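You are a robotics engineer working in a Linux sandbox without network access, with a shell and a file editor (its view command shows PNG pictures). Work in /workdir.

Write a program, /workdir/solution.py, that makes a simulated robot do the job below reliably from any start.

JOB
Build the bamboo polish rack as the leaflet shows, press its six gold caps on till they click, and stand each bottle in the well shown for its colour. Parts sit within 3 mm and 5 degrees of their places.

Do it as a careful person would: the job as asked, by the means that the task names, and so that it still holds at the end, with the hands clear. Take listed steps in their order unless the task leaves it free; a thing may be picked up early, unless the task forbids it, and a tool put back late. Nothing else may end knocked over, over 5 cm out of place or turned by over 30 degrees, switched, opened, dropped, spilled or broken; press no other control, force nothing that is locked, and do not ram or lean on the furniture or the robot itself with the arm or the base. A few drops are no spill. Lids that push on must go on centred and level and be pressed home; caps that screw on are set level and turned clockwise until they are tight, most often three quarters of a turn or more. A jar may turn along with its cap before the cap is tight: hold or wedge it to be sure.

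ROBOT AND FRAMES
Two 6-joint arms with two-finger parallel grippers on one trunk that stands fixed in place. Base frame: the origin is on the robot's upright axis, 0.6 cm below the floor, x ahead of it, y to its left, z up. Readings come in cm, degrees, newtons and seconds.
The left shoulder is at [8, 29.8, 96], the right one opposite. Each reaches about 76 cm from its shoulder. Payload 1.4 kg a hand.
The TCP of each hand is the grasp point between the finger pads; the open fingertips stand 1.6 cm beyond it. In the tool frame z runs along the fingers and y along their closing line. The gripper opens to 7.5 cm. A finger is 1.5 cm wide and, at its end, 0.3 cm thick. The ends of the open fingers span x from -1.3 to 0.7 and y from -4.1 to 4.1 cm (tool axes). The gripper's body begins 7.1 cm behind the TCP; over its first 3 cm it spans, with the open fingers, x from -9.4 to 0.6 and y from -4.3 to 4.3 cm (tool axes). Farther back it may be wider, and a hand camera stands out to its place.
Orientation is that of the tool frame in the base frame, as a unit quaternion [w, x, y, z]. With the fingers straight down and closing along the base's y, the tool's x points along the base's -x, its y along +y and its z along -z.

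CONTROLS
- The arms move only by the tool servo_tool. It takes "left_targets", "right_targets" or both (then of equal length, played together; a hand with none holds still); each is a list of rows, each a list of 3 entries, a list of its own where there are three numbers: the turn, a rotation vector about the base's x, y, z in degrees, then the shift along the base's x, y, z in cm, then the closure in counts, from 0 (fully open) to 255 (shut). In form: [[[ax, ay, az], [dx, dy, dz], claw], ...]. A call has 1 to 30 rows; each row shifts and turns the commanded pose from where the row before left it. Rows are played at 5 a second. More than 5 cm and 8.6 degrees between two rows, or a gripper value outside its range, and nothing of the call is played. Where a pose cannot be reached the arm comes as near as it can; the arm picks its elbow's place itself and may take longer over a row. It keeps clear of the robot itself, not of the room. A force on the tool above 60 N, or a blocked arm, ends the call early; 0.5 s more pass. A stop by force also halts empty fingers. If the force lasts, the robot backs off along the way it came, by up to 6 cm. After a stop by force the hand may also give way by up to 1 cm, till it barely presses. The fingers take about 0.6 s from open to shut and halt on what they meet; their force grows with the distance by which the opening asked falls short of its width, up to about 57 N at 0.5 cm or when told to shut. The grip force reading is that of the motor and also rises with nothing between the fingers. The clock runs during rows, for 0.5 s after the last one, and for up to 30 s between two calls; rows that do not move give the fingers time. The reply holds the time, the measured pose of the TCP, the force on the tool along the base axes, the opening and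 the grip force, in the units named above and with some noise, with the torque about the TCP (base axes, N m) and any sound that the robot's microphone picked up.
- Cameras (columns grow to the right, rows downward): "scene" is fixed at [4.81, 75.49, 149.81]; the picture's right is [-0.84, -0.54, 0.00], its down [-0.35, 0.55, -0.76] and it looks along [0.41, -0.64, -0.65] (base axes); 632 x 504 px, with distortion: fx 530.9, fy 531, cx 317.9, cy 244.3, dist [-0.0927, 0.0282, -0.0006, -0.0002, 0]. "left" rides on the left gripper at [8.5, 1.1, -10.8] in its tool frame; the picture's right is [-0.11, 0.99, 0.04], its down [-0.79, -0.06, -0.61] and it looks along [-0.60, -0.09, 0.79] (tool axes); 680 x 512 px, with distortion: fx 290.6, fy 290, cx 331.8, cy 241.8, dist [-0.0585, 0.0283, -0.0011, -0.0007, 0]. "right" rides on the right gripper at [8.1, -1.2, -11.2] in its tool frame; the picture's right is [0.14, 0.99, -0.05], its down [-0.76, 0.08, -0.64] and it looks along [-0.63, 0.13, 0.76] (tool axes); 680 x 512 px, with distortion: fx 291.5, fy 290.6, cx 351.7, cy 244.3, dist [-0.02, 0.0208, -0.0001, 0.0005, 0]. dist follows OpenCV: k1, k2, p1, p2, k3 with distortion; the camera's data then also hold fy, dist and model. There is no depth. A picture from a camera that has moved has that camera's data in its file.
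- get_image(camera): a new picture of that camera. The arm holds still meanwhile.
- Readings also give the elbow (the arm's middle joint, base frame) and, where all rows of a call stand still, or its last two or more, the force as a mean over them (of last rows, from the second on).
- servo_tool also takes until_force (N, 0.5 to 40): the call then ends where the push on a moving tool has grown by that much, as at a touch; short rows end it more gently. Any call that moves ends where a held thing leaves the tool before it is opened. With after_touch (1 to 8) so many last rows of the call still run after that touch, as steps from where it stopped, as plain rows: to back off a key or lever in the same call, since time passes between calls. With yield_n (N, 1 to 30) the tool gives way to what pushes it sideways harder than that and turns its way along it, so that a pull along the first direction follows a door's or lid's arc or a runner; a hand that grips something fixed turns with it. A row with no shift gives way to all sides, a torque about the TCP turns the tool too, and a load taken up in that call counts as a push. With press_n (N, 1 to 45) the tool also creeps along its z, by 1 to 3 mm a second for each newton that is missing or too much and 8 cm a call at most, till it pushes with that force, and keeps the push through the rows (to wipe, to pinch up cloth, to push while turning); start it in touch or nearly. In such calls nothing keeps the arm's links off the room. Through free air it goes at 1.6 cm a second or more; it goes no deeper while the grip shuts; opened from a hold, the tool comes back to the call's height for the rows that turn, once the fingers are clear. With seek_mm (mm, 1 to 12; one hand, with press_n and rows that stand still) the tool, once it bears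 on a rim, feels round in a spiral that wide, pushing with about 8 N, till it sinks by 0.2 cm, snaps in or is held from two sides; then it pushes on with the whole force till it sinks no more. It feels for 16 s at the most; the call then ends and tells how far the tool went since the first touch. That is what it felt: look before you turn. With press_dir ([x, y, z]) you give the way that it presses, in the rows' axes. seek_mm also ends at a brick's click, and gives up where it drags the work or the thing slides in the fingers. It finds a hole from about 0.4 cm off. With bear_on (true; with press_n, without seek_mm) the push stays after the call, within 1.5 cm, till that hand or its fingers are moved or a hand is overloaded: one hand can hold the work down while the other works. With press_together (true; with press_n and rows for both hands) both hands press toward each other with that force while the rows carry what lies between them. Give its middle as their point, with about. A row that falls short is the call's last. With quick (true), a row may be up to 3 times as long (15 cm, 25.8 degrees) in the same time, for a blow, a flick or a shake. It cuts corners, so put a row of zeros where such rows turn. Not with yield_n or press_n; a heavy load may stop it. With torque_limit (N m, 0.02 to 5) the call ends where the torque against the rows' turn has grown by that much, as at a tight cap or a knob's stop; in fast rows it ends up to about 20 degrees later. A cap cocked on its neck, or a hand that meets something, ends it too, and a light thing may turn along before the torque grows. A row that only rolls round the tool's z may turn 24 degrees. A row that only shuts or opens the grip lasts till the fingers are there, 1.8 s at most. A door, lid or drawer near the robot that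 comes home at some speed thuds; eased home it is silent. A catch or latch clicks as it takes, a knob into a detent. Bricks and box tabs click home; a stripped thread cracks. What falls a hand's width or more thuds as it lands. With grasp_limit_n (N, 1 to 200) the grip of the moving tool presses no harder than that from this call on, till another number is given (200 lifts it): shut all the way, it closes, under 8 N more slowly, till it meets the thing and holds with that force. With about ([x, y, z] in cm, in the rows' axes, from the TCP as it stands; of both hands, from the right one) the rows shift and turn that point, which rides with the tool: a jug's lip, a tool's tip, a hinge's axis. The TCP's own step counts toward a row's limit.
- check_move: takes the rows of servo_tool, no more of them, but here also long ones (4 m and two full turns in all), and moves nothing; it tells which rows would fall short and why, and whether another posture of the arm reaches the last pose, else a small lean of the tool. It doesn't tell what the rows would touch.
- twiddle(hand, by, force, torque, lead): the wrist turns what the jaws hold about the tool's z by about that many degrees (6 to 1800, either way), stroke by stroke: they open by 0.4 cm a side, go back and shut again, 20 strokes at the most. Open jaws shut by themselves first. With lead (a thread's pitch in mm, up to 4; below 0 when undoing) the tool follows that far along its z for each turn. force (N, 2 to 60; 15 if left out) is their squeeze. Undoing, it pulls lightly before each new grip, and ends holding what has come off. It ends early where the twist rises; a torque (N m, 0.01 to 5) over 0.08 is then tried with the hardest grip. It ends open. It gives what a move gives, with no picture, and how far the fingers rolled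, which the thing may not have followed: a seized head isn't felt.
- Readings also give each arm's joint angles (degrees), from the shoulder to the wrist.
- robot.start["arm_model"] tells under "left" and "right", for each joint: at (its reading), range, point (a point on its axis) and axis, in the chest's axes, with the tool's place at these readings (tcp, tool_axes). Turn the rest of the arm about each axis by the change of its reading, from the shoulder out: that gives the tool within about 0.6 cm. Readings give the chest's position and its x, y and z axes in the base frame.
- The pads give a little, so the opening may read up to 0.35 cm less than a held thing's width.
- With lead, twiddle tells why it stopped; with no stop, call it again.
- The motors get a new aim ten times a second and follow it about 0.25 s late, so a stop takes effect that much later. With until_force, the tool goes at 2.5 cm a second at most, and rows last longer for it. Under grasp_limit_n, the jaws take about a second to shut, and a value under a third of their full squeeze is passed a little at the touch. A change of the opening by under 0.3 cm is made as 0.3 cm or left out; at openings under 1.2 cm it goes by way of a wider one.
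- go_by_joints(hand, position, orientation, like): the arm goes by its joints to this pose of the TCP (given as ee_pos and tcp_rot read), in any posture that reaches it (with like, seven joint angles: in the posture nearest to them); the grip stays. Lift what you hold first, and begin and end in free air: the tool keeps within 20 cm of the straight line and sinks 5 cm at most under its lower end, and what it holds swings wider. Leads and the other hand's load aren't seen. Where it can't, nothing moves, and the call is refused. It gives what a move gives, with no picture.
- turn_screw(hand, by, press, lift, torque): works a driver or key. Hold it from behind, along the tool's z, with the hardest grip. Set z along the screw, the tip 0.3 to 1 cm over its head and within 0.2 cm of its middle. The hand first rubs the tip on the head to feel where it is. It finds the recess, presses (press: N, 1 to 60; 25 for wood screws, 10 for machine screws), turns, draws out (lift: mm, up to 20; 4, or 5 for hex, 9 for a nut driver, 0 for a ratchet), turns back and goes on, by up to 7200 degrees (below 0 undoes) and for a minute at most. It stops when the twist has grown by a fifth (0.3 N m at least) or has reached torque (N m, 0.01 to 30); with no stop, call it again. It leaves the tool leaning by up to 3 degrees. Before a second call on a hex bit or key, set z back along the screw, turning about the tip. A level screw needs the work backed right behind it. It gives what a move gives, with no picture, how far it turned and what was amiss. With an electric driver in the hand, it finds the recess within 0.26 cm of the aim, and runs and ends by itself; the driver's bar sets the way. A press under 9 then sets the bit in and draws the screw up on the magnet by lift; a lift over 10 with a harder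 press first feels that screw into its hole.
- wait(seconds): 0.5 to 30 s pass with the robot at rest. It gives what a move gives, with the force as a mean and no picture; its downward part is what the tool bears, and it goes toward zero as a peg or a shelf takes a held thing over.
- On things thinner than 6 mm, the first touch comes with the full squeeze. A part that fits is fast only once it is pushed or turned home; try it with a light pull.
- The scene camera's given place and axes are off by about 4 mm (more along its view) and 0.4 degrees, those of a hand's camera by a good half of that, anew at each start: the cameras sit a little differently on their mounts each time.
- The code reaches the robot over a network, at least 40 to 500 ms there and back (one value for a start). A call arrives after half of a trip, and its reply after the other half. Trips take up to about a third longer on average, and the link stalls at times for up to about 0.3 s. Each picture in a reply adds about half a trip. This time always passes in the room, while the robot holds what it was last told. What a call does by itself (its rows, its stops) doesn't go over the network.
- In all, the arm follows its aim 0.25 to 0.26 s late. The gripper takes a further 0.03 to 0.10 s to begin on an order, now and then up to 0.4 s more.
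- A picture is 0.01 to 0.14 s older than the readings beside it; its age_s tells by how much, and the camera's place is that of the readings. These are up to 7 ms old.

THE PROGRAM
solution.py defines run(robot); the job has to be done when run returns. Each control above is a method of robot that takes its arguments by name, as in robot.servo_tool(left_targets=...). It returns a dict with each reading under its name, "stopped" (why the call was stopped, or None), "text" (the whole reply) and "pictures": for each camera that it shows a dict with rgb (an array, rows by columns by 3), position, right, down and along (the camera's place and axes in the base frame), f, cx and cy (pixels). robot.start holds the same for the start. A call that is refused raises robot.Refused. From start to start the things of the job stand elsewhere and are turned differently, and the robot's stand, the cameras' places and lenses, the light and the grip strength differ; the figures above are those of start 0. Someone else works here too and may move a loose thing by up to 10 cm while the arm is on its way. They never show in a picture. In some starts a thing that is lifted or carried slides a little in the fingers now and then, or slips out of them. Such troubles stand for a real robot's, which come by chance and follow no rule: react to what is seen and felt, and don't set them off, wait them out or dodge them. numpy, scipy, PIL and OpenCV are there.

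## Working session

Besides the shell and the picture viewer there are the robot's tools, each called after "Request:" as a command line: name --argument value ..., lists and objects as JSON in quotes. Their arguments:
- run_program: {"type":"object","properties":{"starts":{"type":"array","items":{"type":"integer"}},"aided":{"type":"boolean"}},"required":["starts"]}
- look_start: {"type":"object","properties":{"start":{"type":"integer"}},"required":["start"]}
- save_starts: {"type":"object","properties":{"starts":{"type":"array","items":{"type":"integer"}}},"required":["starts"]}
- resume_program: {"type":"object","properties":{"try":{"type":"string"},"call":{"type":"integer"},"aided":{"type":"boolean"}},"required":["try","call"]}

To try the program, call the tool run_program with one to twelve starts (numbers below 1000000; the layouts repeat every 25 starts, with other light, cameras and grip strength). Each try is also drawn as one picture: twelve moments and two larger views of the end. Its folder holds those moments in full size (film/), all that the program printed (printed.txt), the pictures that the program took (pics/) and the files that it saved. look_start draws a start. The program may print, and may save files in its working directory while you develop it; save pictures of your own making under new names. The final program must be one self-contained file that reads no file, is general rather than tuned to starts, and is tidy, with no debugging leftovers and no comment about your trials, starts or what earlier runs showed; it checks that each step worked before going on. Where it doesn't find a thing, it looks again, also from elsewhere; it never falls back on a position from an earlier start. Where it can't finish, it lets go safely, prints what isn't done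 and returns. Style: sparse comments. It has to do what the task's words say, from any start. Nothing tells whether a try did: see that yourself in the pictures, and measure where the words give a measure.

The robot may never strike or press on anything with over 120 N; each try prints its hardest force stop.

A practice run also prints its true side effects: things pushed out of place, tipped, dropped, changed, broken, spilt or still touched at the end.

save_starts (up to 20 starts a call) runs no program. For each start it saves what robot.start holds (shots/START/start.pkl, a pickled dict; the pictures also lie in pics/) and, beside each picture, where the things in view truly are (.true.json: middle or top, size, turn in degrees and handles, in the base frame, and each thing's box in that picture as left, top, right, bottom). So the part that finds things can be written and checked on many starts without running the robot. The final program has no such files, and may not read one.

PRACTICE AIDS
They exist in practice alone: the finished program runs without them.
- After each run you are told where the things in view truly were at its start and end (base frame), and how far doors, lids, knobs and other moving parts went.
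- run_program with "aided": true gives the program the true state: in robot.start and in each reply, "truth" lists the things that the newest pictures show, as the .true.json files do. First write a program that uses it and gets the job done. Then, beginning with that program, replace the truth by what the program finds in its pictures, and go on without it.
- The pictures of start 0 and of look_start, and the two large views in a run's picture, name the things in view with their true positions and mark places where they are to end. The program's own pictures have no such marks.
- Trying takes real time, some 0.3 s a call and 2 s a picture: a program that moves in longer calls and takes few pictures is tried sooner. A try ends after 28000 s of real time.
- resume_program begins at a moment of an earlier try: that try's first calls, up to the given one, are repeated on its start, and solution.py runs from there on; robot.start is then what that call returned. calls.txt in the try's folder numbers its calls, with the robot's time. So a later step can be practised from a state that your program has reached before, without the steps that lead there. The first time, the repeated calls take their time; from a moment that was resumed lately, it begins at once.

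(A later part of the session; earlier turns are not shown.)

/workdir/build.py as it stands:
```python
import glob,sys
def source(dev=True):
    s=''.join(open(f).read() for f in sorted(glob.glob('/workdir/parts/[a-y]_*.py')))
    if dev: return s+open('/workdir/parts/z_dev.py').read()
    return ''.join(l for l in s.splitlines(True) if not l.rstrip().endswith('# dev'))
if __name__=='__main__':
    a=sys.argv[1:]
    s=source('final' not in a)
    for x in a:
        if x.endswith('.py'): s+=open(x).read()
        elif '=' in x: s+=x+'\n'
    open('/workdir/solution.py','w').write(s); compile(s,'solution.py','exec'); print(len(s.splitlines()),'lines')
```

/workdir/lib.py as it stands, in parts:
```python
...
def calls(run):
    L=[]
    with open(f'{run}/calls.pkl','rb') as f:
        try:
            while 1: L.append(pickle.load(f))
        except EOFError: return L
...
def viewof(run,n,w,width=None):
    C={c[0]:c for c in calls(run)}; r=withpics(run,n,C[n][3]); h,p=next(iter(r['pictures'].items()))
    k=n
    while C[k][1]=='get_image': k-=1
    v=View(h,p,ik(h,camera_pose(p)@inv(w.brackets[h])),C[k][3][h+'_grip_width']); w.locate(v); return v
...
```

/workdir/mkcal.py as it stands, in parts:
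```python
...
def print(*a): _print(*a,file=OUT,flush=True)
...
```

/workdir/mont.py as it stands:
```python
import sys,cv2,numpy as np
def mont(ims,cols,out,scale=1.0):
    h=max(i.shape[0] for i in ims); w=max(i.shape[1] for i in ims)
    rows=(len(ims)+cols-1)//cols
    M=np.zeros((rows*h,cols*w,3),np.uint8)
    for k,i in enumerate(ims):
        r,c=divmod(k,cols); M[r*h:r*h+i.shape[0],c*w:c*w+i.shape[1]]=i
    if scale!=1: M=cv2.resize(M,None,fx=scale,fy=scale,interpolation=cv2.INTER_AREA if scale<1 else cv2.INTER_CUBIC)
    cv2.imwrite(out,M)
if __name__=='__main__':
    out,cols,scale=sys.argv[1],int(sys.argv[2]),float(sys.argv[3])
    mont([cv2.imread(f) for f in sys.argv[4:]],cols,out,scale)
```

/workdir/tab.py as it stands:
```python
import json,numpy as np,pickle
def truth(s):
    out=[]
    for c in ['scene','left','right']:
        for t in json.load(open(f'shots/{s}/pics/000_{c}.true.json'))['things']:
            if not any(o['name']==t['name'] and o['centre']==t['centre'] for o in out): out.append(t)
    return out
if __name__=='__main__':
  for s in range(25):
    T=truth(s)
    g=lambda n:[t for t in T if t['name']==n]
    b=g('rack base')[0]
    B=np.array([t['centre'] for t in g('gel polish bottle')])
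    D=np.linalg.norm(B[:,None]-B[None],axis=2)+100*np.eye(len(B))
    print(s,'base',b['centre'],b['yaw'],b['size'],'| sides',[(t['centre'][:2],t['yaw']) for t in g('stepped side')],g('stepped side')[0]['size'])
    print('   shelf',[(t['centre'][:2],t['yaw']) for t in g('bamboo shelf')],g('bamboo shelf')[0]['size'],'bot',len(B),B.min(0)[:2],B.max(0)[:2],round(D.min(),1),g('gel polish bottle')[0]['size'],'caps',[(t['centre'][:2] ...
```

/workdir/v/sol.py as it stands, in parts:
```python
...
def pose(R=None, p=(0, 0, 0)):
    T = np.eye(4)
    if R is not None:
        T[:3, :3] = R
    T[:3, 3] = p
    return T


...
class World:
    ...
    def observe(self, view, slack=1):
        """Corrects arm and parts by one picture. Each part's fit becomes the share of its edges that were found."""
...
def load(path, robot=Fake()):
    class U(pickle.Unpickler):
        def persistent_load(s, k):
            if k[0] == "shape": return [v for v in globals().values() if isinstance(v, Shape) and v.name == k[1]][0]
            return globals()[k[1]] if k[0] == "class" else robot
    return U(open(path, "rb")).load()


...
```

```bash
cd /workdir && grep TEXT runs/019_start10/out.txt; cat > t27.py <<'E'
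from lib import *
run='runs/019_start10'; C={c[0]:c for c in calls(run)}
for n in [n for n in C if C[n][1]=='get_image']:
    j=load('runs/017_start10/state/064_step.pkl')[0]; w=j.world
    v=viewof(run,n,w); T0=v.pose.copy(); k=w.observe(v,12); print(n,round(k,2),v.q.round(0),v.play,(v.pose-T0)[:3,3],C[n-1][3].get('right_force'))
E
python3 t27.py
```

```text
67 1.0 [ 42.  34.  83.  57.   1. -36.] [-0.14 -0.02 -0.12  0.18  0.06 -0.06] [ 0.05 -0.08  0.09] [-0.3, -1.0, 1.0]
69 0.97 [ 42.  42.  68.  63.   0. -37.] [ 0.06  0.01 -0.1  -0.    0.02 -0.11] [0.03 0.05 0.03] [-0.9, -1.8, -0.1]
71 0.98 [ 41.  51.  53.  70.   1. -37.] [ 0.29 -0.22  0.57  0.31 -0.12  0.19] [-0.33  0.03  0.02] [-4.7, -3.4, -0.6]
73 0.92 [ 41.  60.  38.  77.   1. -37.] [ 0.47  0.13  0.6   0.87 -0.5   0.29] [-0.51  0.12 -0.16] [-5.3, -4.6, -1.3]
75 0.91 [ 41.  60.  37.  77.   1. -37.] [ 0.43  0.17  0.61  0.94 -0.54  0.28] [-0.51  0.09 -0.18] [-0.8, -1.2, -0.6]
77 0.96 [ 41.  52.  52.  70.   0. -36.] [ 0.26 -0.16  0.66  0.33 -0.17  0.2 ] [-0.34  0.   -0.04] [1.3, 1.9, 0.6]
79 0.98 [ 42.  43.  68.  63.   0. -36.] [-0.02  0.03 -0.    0.02 -0.05 -0.1 ] [ 0.02 -0.01 -0.02] [3.0, 1.9, 0.9]
81 1.0 [ 42.  33.  84.  57.   0. -36.] [-0.02  0.03 -0.09  0.2  -0.03 -0.1 ] [ 0.02 -0.02  0.04] [4.3, 2.8, 0.1]
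83 0.96 [ 42.  30.  63.  79.   0. -36.] [ 0.05  0.17 -0.24 -0.01  0.11  0.1 ] [ 0.04  0.08 -0.01] [-0.9, -2.0, -1.1]
85 0.94 [ 42.  30.  63.  79.   0. -36.] [-0.04  0.18 -0.25 -0.03  0.04  0.01] [ 0.08  0.04 -0.02] [-1.8, -0.6, -0.6]
87 0.92 [ 42.  40.  82.  33.   2. -37.] [-0.03  0.03 -0.26  0.28 -0.09 -0.26] [0.08 0.   0.1 ] [-1.2, 0.7, -0.2]
89 0.83 [ 41.  53.  60.  42.   2. -37.] [ 0.03 -0.21  0.52  0.1  -0.33 -0.03] [-0.17 -0.08 -0.06] [-2.1, -1.7, -0.2]
91 0.77 [ 41.  64.  39.  52.   1. -38.] [ 0.4   0.    0.66  1.29 -0.09  0.51] [-0.7  -0.05 -0.15] [-9.0, -9.4, -1.3]
93 0.85 [ 41.  53.  59.  43.   1. -37.] [-0.09 -0.15  0.56  0.12 -0.45 -0.04] [-0.14 -0.16 -0.13] [3.7, 4.3, -1.3]
94 0.86 [ 41.  53.  59.  43.   1. -37.] [-0.09 -0.16  0.56  0.11 -0.47 -0.04] [-0.14 -0.17 -0.12] None
```

```bash
cd /workdir && ls && wc -l parts/*
```

```text
build.py
ed.py
lib.py
log.sh
mkcal.py
mont.py
off.py
ov.py
parts
pics
runs
shots
solution.py
src
start0
t1.py
t10.py
t11.py
t12.py
t13.py
t14.py
t15.py
t16.py
t17.py
t18.py
t19.py
t2.py
t20.py
t21.py
t22.py
t23.py
t24.py
t25.py
t26.py
t27.py
t3.py
t4.py
t5.py
t6.py
t7.py
t8.py
t9.py
tab.py
v
x_cal.py
x_job.py
x_press.py
x_survey.py
  182 parts/a_math.py
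  135 parts/b_shapes.py
  120 parts/c_view.py
  432 parts/d_world.py
   93 parts/e_leaflet.py
  216 parts/f_arm.py
  176 parts/g_survey.py
  155 parts/h_plan.py
   99 parts/i_fit.py
  139 parts/j_job.py
   75 parts/z_dev.py
 1822 total
```

```bash
cd /workdir && cat parts/a_math.py parts/b_shapes.py parts/c_view.py
```

```text
"""Builds the bamboo polish rack, clicks its caps on and fills its wells as the leaflet shows.

Units are cm, degrees and newtons. The world frame is the base frame lowered to the table top.
"""
import itertools

import cv2
import numpy as np
from scipy import ndimage
from scipy.optimize import linear_sum_assignment
from scipy.spatial import cKDTree
from scipy.spatial.transform import Rotation


# ---------------------------------------------------------------- geometry

UP = np.array([0.0, 0.0, 1.0])
RAD = np.pi / 180


def rot(v):
    return cv2.Rodrigues(np.asarray(v, float) * RAD)[0]


def rotvec(R):
    return Rotation.from_matrix(R).as_rotvec() / RAD


def rx(a):
    c, s = np.cos(a * RAD), np.sin(a * RAD)
    return np.array([[1, 0, 0], [0, c, -s], [0, s, c]])


def ry(a):
    c, s = np.cos(a * RAD), np.sin(a * RAD)
    return np.array([[c, 0, s], [0, 1, 0], [-s, 0, c]])


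def rz(a):
    c, s = np.cos(a * RAD), np.sin(a * RAD)
    return np.array([[c, -s, 0], [s, c, 0], [0, 0, 1]])


def pose(R=None, p=(0, 0, 0)):
    T = np.eye(4)
    if R is not None:
        T[:3, :3] = R
    T[:3, 3] = p
    return T


def shift(x, y, z):
    return pose(None, (x, y, z))


def about(R, point):
    return pose(R, point - R @ point)


def raised(T, height):
    return shift(0, 0, height) @ T


def inv(T):
    return pose(T[:3, :3].T, -T[:3, :3].T @ T[:3, 3])


def apply(T, points):
    return np.asarray(points, float) @ T[:3, :3].T + T[:3, 3]


def apply_all(poses, points):
    return points @ poses[:, :3, :3].transpose(0, 2, 1) + poses[:, None, :3, 3]


def unit(v):
    v = np.asarray(v, float)
    return v / (np.linalg.norm(v, axis=-1, keepdims=True) + 1e-12)


def wrap(angle, period=360.0):
    return (angle + period / 2) % period - period / 2


def yaw_of(T):
    return np.arctan2(T[1, 0], T[0, 0]) / RAD


def lean_of(T):
    return np.arccos(np.clip(T[2, 2], -1, 1)) / RAD


def nudge(twist):
    """The pose for a small motion: rotation vector, then shift."""
    return pose(rot(twist[:3]), twist[3:])


def nudges(twists):
    poses = np.tile(np.eye(4), (len(twists), 1, 1))
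    poses[:, :3, :3] = Rotation.from_rotvec(twists[:, :3] * RAD).as_matrix()
    poses[:, :3, 3] = twists[:, 3:]
    return poses


def twist_of(T):
    return np.r_[rotvec(T[:3, :3]), T[:3, 3]]


def adjoint(T):
    """Turns a twist in the frame T into the same motion in the frame that T is given in."""
    R, (x, y, z) = T[:3, :3], T[:3, 3]
    A = np.zeros((6, 6))
    A[:3, :3] = A[3:, 3:] = R
    A[3:, :3] = RAD * np.array([[0, -z, y], [z, 0, -x], [-y, x, 0]]) @ R
    return A


def blend(A, B, share):
    return A @ nudge(twist_of(inv(A) @ B) * share)


def lattice(*axes):
    return np.stack(np.meshgrid(*axes, indexing="ij"), -1).reshape(-1, len(axes)).astype(float)


# ---------------------------------------------------------------- arm kinematics

SIGN = {"left": 1.0, "right": -1.0}
UPPER_ARM, FOREARM, WRIST, HAND, HAND_OFFSET, ELBOW_BEND = 26.4, 25.23, 7.39, 16.66, 4.42, 13.76
LOW_LIMIT = np.array([-100, -40, 22, -86, -85, -115.0])
HIGH_LIMIT = np.array([100, 110, 165, 86, 85, 115.0])


def mount_of(hand):
    return np.array([6.0, 30.0 * SIGN[hand], 96.0])


def links(hand, q):
    """Frames of upper arm, forearm, wrist, hand and tool; q is azimuth, shoulder, elbow, pitch, yaw, roll."""
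    upper = pose(rz(q[0]), mount_of(hand)) @ pose(ry(q[1]), (2.0, 0, 0))
    fore = upper @ pose(ry(q[2] - ELBOW_BEND), (0, 0, UPPER_ARM))
    wrist = fore @ pose(ry(q[3] + ELBOW_BEND), (0, 0, FOREARM))
    palm = wrist @ pose(rx(q[4]) @ rz(q[5]), (0, 0, WRIST))
    return upper, fore, wrist, palm, palm @ shift(HAND_OFFSET, 0, HAND)


def fk(hand, q):
    return links(hand, q)[-1]


def ik(hand, T):
    w = apply(T, (-HAND_OFFSET, 0, -HAND)) - mount_of(hand)
    azimuth = np.arctan2(w[1], w[0]) / RAD
    M = rz(-azimuth) @ T[:3, :3]
    pitch = np.arctan2(M[0, 2], M[2, 2]) % (2 * np.pi)
    r, z = np.hypot(w[0], w[1]) - 2.0 - WRIST * np.sin(pitch), w[2] - WRIST * np.cos(pitch)
    cosine = (r * r + z * z - UPPER_ARM ** 2 - FOREARM ** 2) / (2 * UPPER_ARM * FOREARM)
    if abs(cosine) >= 1:
        return None
    bend = np.arccos(cosine)
    shoulder = (np.arctan2(r, z) - np.arctan2(FOREARM * np.sin(bend), UPPER_ARM + FOREARM * cosine)) / RAD
    elbow = bend / RAD + ELBOW_BEND
    return np.array([azimuth, shoulder, elbow, pitch / RAD - shoulder - elbow,
                     np.arcsin(np.clip(-M[1, 2], -1, 1)) / RAD, np.arctan2(M[1, 0], M[1, 1]) / RAD])


def gravity_load(q):
    """Torque of the arm's own weight on the shoulder, elbow, pitch and yaw joints, in kg m."""
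    upper, fore, pitch, yaw = np.array([q[1], q[1] + q[2] - ELBOW_BEND, q[1] + q[2] + q[3], q[4]]) * RAD
    wrist = 0.144 * np.sin(pitch)
    elbow = wrist + 0.505 * np.sin(fore)
    return np.array([elbow + 0.845 * np.sin(upper), elbow, wrist, 0.08 * np.sin(yaw) * np.cos(pitch)])


def tool_rot(heading, tilt, roll=0.0):
    """Fingers down, then tilted so that they point toward the heading."""
    return rz(heading) @ ry(180 - tilt) @ rz(roll)


def read_pose(reply, hand):
    w, x, y, z = reply[hand + "_tcp_rot"]
    return pose(Rotation.from_quat([x, y, z, w]).as_matrix(), reply[hand + "_ee_pos"])


# ---------------------------------------------------------------- the parts, at their nominal size

BASE_TOP, SLOT_FLOOR, SLOT_X = 1.7, 0.7, 9.4
ROW_Y, STEP_TOP, PEG_HEIGHT, PEG_RADIUS = (-5.0, 0.0, 5.0), (2.8, 5.4, 8.0), 1.95, 0.3
SHELF_TOP, WELL_FLOOR, WELL_X = 1.2, 0.3, (-5.0, 0.0, 5.0)
HOLDER_TOP = 0.5
PAD = 1.0


def line(a, b):
    a, b = np.array(a, float), np.array(b, float)
    count = max(2, int(np.linalg.norm(b - a) / 0.7))
    along = (np.arange(count)[:, None] + 0.5) / count * 0.92 + 0.04
    return np.hstack([a + along * (b - a), np.tile(unit(b - a), (count, 1))])


def loop(corners):
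    return np.vstack([line(a, b) for a, b in zip(corners, np.roll(corners, 1, 0))])


def prism(corners, depth):
    corners = np.array(corners, float)
    return np.vstack([loop(corners), loop(corners + depth)] + [line(c, c + depth) for c in corners])


def oblong(half_x, half_y, z=0.0, x=0.0):
    return [(x - half_x, -half_y, z), (x + half_x, -half_y, z), (x + half_x, half_y, z), (x - half_x, half_y, z)]


def ring(centre, radius, count):
    a = np.arange(count) * 2 * np.pi / count
    return np.c_[np.array(centre) + radius * np.c_[np.cos(a), np.sin(a), 0 * a], -np.sin(a), np.cos(a), 0 * a]


class Shape:
    """A kind of part: boxes and turned pieces, its sharp edges, inner points by paint, and the ways it can rest."""

    def __init__(self, name, period, core, rests, boxes=(), turned=(), edges=()):
        self.name, self.period, self.core, self.rests = name, period, core, rests
        self.edges = np.vstack([np.zeros((0, 6)), *edges])
        self.turned = [(np.array([0, y, 0.0]), np.array(profile)) for y, profile in turned]
        solids = [(*low, *high, False) for low, high in boxes]
        for (_, y, _), profile in self.turned:
            r = profile[:, 0].max()
            solids.append((-r, y - r, profile[0, 1], r, y + r, profile[-1, 1], True))
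        solids = np.array(solids, float)
        self.centres, self.halves = (solids[:, :3] + solids[:, 3:6]) / 2, (solids[:, 3:6] - solids[:, :3]) / 2
        self.is_round = solids[:, 6] > 0
        self.hulls = [lattice(*zip(low, high)) for low, high in boxes]
        self.hulls += [np.vstack([ring(foot + UP * z, r, 8)[:, :3] for r, z in profile]) for foot, profile in self.turned]
        self.skin = np.vstack(self.hulls + [self.edges[::2, :3]])
        self.middle = (self.skin.min(0) + self.skin.max(0)) / 2
        self.radius = np.linalg.norm(self.skin - self.middle, axis=1).max()

    def outline(self, eye):
        """Points and tangents on the edges and on the silhouette as seen from the eye."""
        found = [self.edges]
        for foot, profile in self.turned:
            sight = unit(eye - foot - UP * profile[:, 1].mean())
            across = unit([-sight[1], sight[0] + 1e-6, 0])
            k = np.diff(profile[:, 1]).argmax()
            for side in (-across, across):
                found.append(line(*(foot + r * side + z * UP for r, z in profile[k:k + 2])))
            count = int(3 + 4 * profile[k, 0])
            a = (np.arange(2 * count)[:, None] + 0.5) * np.pi / count
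            out = np.cos(a) * across + np.sin(a) * np.cross(sight, across)
            flat = np.hypot(out[:, 0], out[:, 1])
            r, z = profile[(np.c_[flat, out[:, 2]] @ profile.T).argmax(1)].T
            found.append(np.c_[foot + np.c_[out[:, :2] * (r / flat)[:, None], z], np.cross(out, sight)])
        found = np.vstack(found)
        return found[:, :3], found[:, 3:]

    def blocks(self, points, eye):
        """Which points have this shape between them and the eye."""
        start = points[:, None] - self.centres
        way = (eye - points)[:, None] + 1e-9
        halves = self.halves - np.where(self.is_round, 0.15 * self.halves[:, 0], 0.03)[:, None]
        halves[self.is_round, 2] -= 0.2 * self.halves[self.is_round, 0]
        a, b = (-halves - start) / way, (halves - start) / way
        enter, leave = np.maximum(np.minimum(a, b).max(2), 0), np.minimum(np.maximum(a, b).min(2), 1)
        nearest = np.clip(-(start * way)[..., :2].sum(2) / (way[..., :2] ** 2).sum(2), enter, leave)
        passes = np.linalg.norm((start + nearest[..., None] * way)[..., :2], axis=2) > halves[:, 0]
        return ((leave > enter) & ~(passes & self.is_round)).any(1)

    def distance(self, points):
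        d = np.abs(points[:, None] - self.centres)
        d[:, self.is_round, 0] = np.hypot(d[:, self.is_round, 0], d[:, self.is_round, 1])
        d[:, self.is_round, 1] = 0
        d -= self.halves
        return (np.linalg.norm(np.maximum(d, 0), axis=2) + np.minimum(d.max(2), 0)).min(1)


def make_side():
    outline, boxes, pegs, core = [(-0.6, 7.5, 0), (-0.6, -7.5, 0)], [], [], []
    for y, top in zip(ROW_Y, STEP_TOP):
        outline += [(-0.6, y - 2.5, top), (-0.6, y + 2.5, top)]
        boxes.append(((-0.6, y - 2.5, 0), (0.6, 7.5, top)))
        pegs.append((y, [(PEG_RADIUS, top), (PEG_RADIUS, top + PEG_HEIGHT - 0.1), (PEG_RADIUS - 0.1, top + PEG_HEIGHT)]))
        core += [(0, y + dy, z) for dy in (-2.2, -0.7, 0.7, 2.2) for z in np.arange(top - 0.3, 1, -2.2)]
        core.append((0, y, top + 1.6))
    lying = [pose(ry(a), (0, 0, 0.6)) for a in (-90, 90)]
    return Shape("side", 360, {"wood": np.array(core)}, [shift(0, 0, HOLDER_TOP), pose()] + lying,
                 boxes, pegs, [prism(outline, (1.2, 0, 0))])


SIDE = make_side()
BASE = Shape("base", 180, {"wood": lattice(np.linspace(-11.2, 11.2, 8), np.linspace(-8.4, 8.4, 6), [1.3])}, [pose()],
             [((-11.8, -9, 0), (11.8, 9, BASE_TOP))], (),
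             [prism(oblong(11.8, 9), (0, 0, BASE_TOP))] + [loop(oblong(0.655, 7.56, BASE_TOP, x)) for x in (-SLOT_X, SLOT_X)])
SHELF = Shape("shelf", 180, {"wood": lattice(np.linspace(-10.4, 10.4, 12), (-2, 2), [0.8])}, [pose()],
              [((-10.8, -2.35, 0), (10.8, 2.35, SHELF_TOP))], (),
              [prism(oblong(10.8, 2.35), (0, 0, SHELF_TOP))] + [ring((x, 0, SHELF_TOP), 0.345, 8) for x in (-SLOT_X, SLOT_X)]
              + [ring((x, 0, SHELF_TOP), 1.515, 14) for x in WELL_X])
CAP = Shape("cap", 0, {"wood": np.vstack([ring((0, 0, z), 0.35, 4)[:, :3] for z in (0.5, 1.0)])},
            [pose(), pose(rx(180), (0, 0, 1.55)), pose(ry(90), (0, 0, 0.8))],
            turned=[(0, [(0.8, 0), (0.8, 1.1), (0.64, 1.38), (0.3, 1.52), (0, 1.55)])])
BOTTLE = Shape("bottle", 0, {"dark": np.vstack([ring((0, 0, z), 0.35, 4)[:, :3] for z in (4.3, 5.1)]),
                             "colour": np.vstack([ring((0, 0, z), 1.0, 5)[:, :3] for z in (0.8, 2.0)])},
               [pose(), pose(ry(90), (0, 0, 1.4))],
               turned=[(0, [(1.25, 0), (1.4, 0.25), (1.4, 2.9), (1.2, 3.35), (0.8, 3.6)]), (0, [(0.8, 3.85), (0.7, 6.9)])],
               edges=[ring((0, 0, 6.95), 0.56, 8)])
HOLDER_RAILS = Shape("rails", 180, {}, [], [((-1.3, -5.0, -0.5), (1.3, 5.0, 1.1))])


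def finger_pieces(width):
    """Convex pieces of the gripper in the tool frame."""
    levels = [(1.6, -0.5, 0.3), (-1.0, -2.3, 0.75), (-5.3, -7.1, 2.4), (-7.1, -8.6, 2.4)]
    pieces = []
    for side in (-1, 1):
        slices = [side * np.array([0, width / 2, 0]) + [(0.6, 0, z), (0.6, side * out, z), (far, 0, z), (far, side * out, z)]
                  for z, far, out in levels]
        pieces += [np.vstack(pair) for pair in zip(slices, slices[1:])]
    return pieces + [lattice((-9.4, 0.6), (-4.6, 4.6), (-6.2, -10.5))]


# ---------------------------------------------------------------- pictures

class View:
    """One picture from a hand camera, with the joint readings that it was taken at."""

    def __init__(self, hand, picture, q, width):
        self.hand, self.q, self.width = hand, q, width
        self.focal = np.array([picture["f"], picture.get("fy", picture["f"])])
        self.centre = np.array([picture["cx"], picture["cy"]])
        self.dist = np.array(picture.get("dist", np.zeros(5)), float)
        self.rgb = np.asarray(picture["rgb"], np.uint8)
        self.size = np.array(self.rgb.shape[1::-1])
        self.play = np.zeros(6)
        self.pose = self.clear = self.grey = None
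        self.cache = {}

    def project(self, points):
        """Pixels of points given in the camera's frame."""
        z = np.maximum(points[..., 2], 0.05)
        x, y = points[..., 0] / z, points[..., 1] / z
        r = np.minimum(x * x + y * y, 4)
        k1, k2, p1, p2 = self.dist[:4]
        gain = 1 + k1 * r + k2 * r * r + np.clip(2 * (p1 * y + p2 * x), -0.1, 0.1)
        return np.stack([x * gain + p2 * r, y * gain + p1 * r], -1) * self.focal + self.centre

    def pixels(self, points):
        return self.project(apply(inv(self.pose), points))

    def rays(self, uv):
        camera = np.array([[self.focal[0], 0, self.centre[0]], [0, self.focal[1], self.centre[1]], [0, 0, 1]])
        flat = cv2.undistortPoints(np.asarray(uv, float).reshape(-1, 1, 2), camera, self.dist)[:, 0]
        return np.c_[flat, np.ones(len(flat))]

    def cover(self, hulls, grow):
        """Mask of convex pieces given in the camera's frame."""
        mask = np.zeros(self.rgb.shape[:2], np.uint8)
        for hull in hulls:
            if hull[:, 2].min() > 1:
                cv2.fillConvexPoly(mask, cv2.convexHull(self.project(hull).round().astype(np.int32)), 1)
        return cv2.dilate(mask, np.ones((2 * grow + 1, 2 * grow + 1), np.uint8)) > 0

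    def hide_gripper(self, camera_in_tool):
        pieces = finger_pieces(self.width) + [lattice((-8, -0.5), (-4, 4), (-10, -14))]
        self.clear = ~self.cover([apply(inv(camera_in_tool), piece) for piece in pieces], 4)
        self.clear[:4] = self.clear[-4:] = self.clear[:, :4] = self.clear[:, -4:] = False

    def at(self, image, uv, *layer):
        column, row = (np.clip(uv[..., k] + 0.5, 0, self.size[k] - 1).astype(int) for k in (0, 1))
        return image[(*layer, row, column)]

    def kept(self, key, make):
        if key not in self.cache:
            self.cache[key] = make()
        return self.cache[key]

    def smooth(self):
        return self.kept("smooth", lambda: cv2.GaussianBlur(self.rgb.astype(np.float32), (0, 0), 0.7))

    def tones(self):
        """Logarithms of red to green, green to blue and brightness."""
        def make():
            r, g, b = cv2.split(np.log(self.smooth() + 4))
            return np.dstack([r - g, g - b, np.maximum(np.maximum(r, g), b)])
        return self.kept("tones", make)

    def paint(self, name):
        """1 where the picture shows that paint, -1 where it doesn't, 0 where the gripper is in the way."""
        def make():
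            red, yellow, light = cv2.split(self.tones() - self.grey.astype(np.float32))
            tint = np.hypot(red, yellow)
            dark = (light < -0.6) & (tint < 0.25 - 0.15 * np.minimum(light + 1, 0))
            if name == "wood":
                match = (red > 0.03) & (red < 0.55) & (yellow > 0.2) & (red + yellow > 0.36) & (yellow > 0.9 * red)
            elif name == "dark":
                # From overhead, a bottle's coloured top hides its black cap.
                below = ring((0, 0, -100), 48, 24)[:, :3] @ self.pose[:3, :3]
                return (2 * dark.astype(np.int8) - 1) * (self.clear & ~self.cover([np.maximum(below, (-999, -999, 5))], 0))
            elif name == "table":
                match = (tint < 0.13) & (light > -0.55) & (light < 0.35)
            else:
                match = ~dark
            return (2 * match.astype(np.int8) - 1) * self.clear
        return self.kept(name, make)

    def votes(self, name, points, mask):
        uv = self.pixels(points)
        return self.at(self.paint(name), uv).astype(int) * self.at(mask, uv)

    def edge_distances(self):
        """For six directions of an edge's normal, the distance to the nearest such edge."""
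        def make():
            dx, dy = (cv2.Sobel(self.smooth(), cv2.CV_32F, *order) for order in ((1, 0), (0, 1)))
            rows, columns = np.nonzero(cv2.Canny(dx.astype(np.int16), dy.astype(np.int16), 35, 70, L2gradient=True))
            dx, dy = dx[rows, columns], dy[rows, columns]
            angle = np.arctan2(2 * (dx * dy).sum(1), (dx * dx - dy * dy).sum(1)) / 2 / RAD
            maps = np.ones((6, *self.rgb.shape[:2]), np.uint8)
            for k, layer in enumerate(maps):
                alike = np.abs(wrap(angle - 30 * k, 180)) < 27
                layer[rows[alike], columns[alike]] = 0
                layer[:] = np.minimum(4 * cv2.distanceTransform(layer, cv2.DIST_L2, 3), 255)
            return maps
        return self.kept("edges", make)

    def find_edges(self, uv, normal, reach):
        """Offset along each normal to the most likely edge within reach, and whether there is one."""
        steps = np.arange(-np.ceil(reach.max()) - 1, np.ceil(reach.max()) + 1.01, 0.5)
        spots = uv[:, None] + steps[:, None] * normal[:, None]
        profile = 0
        for aside in (-1.2, 0, 1.2):
            spot = (spots + aside * (normal[:, None, ::-1] * (1, -1))).astype(np.float32)
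            profile = profile + cv2.remap(self.smooth(), spot, None, cv2.INTER_CUBIC, borderMode=cv2.BORDER_REPLICATE) / 3
        slope = np.linalg.norm(profile[:, 2:] - profile[:, :-2], axis=2)
        before, here, after, steps = slope[:, :-2], slope[:, 1:-1], slope[:, 2:], steps[2:-2]
        peak = (here >= before) & (here > after) & (here > 6) & (np.abs(steps) <= reach[:, None])
        score = peak * np.minimum(here, 25) * np.exp(-0.5 * (steps / (0.6 * reach[:, None])) ** 2)
        best = np.arange(len(uv)), score.argmax(1)
        bend = np.minimum(before[best] - 2 * here[best] + after[best], -1e-6)
        return steps[best[1]] + np.clip(0.25 * (before[best] - after[best]) / bend, -0.5, 0.5), score[best] > 0
```

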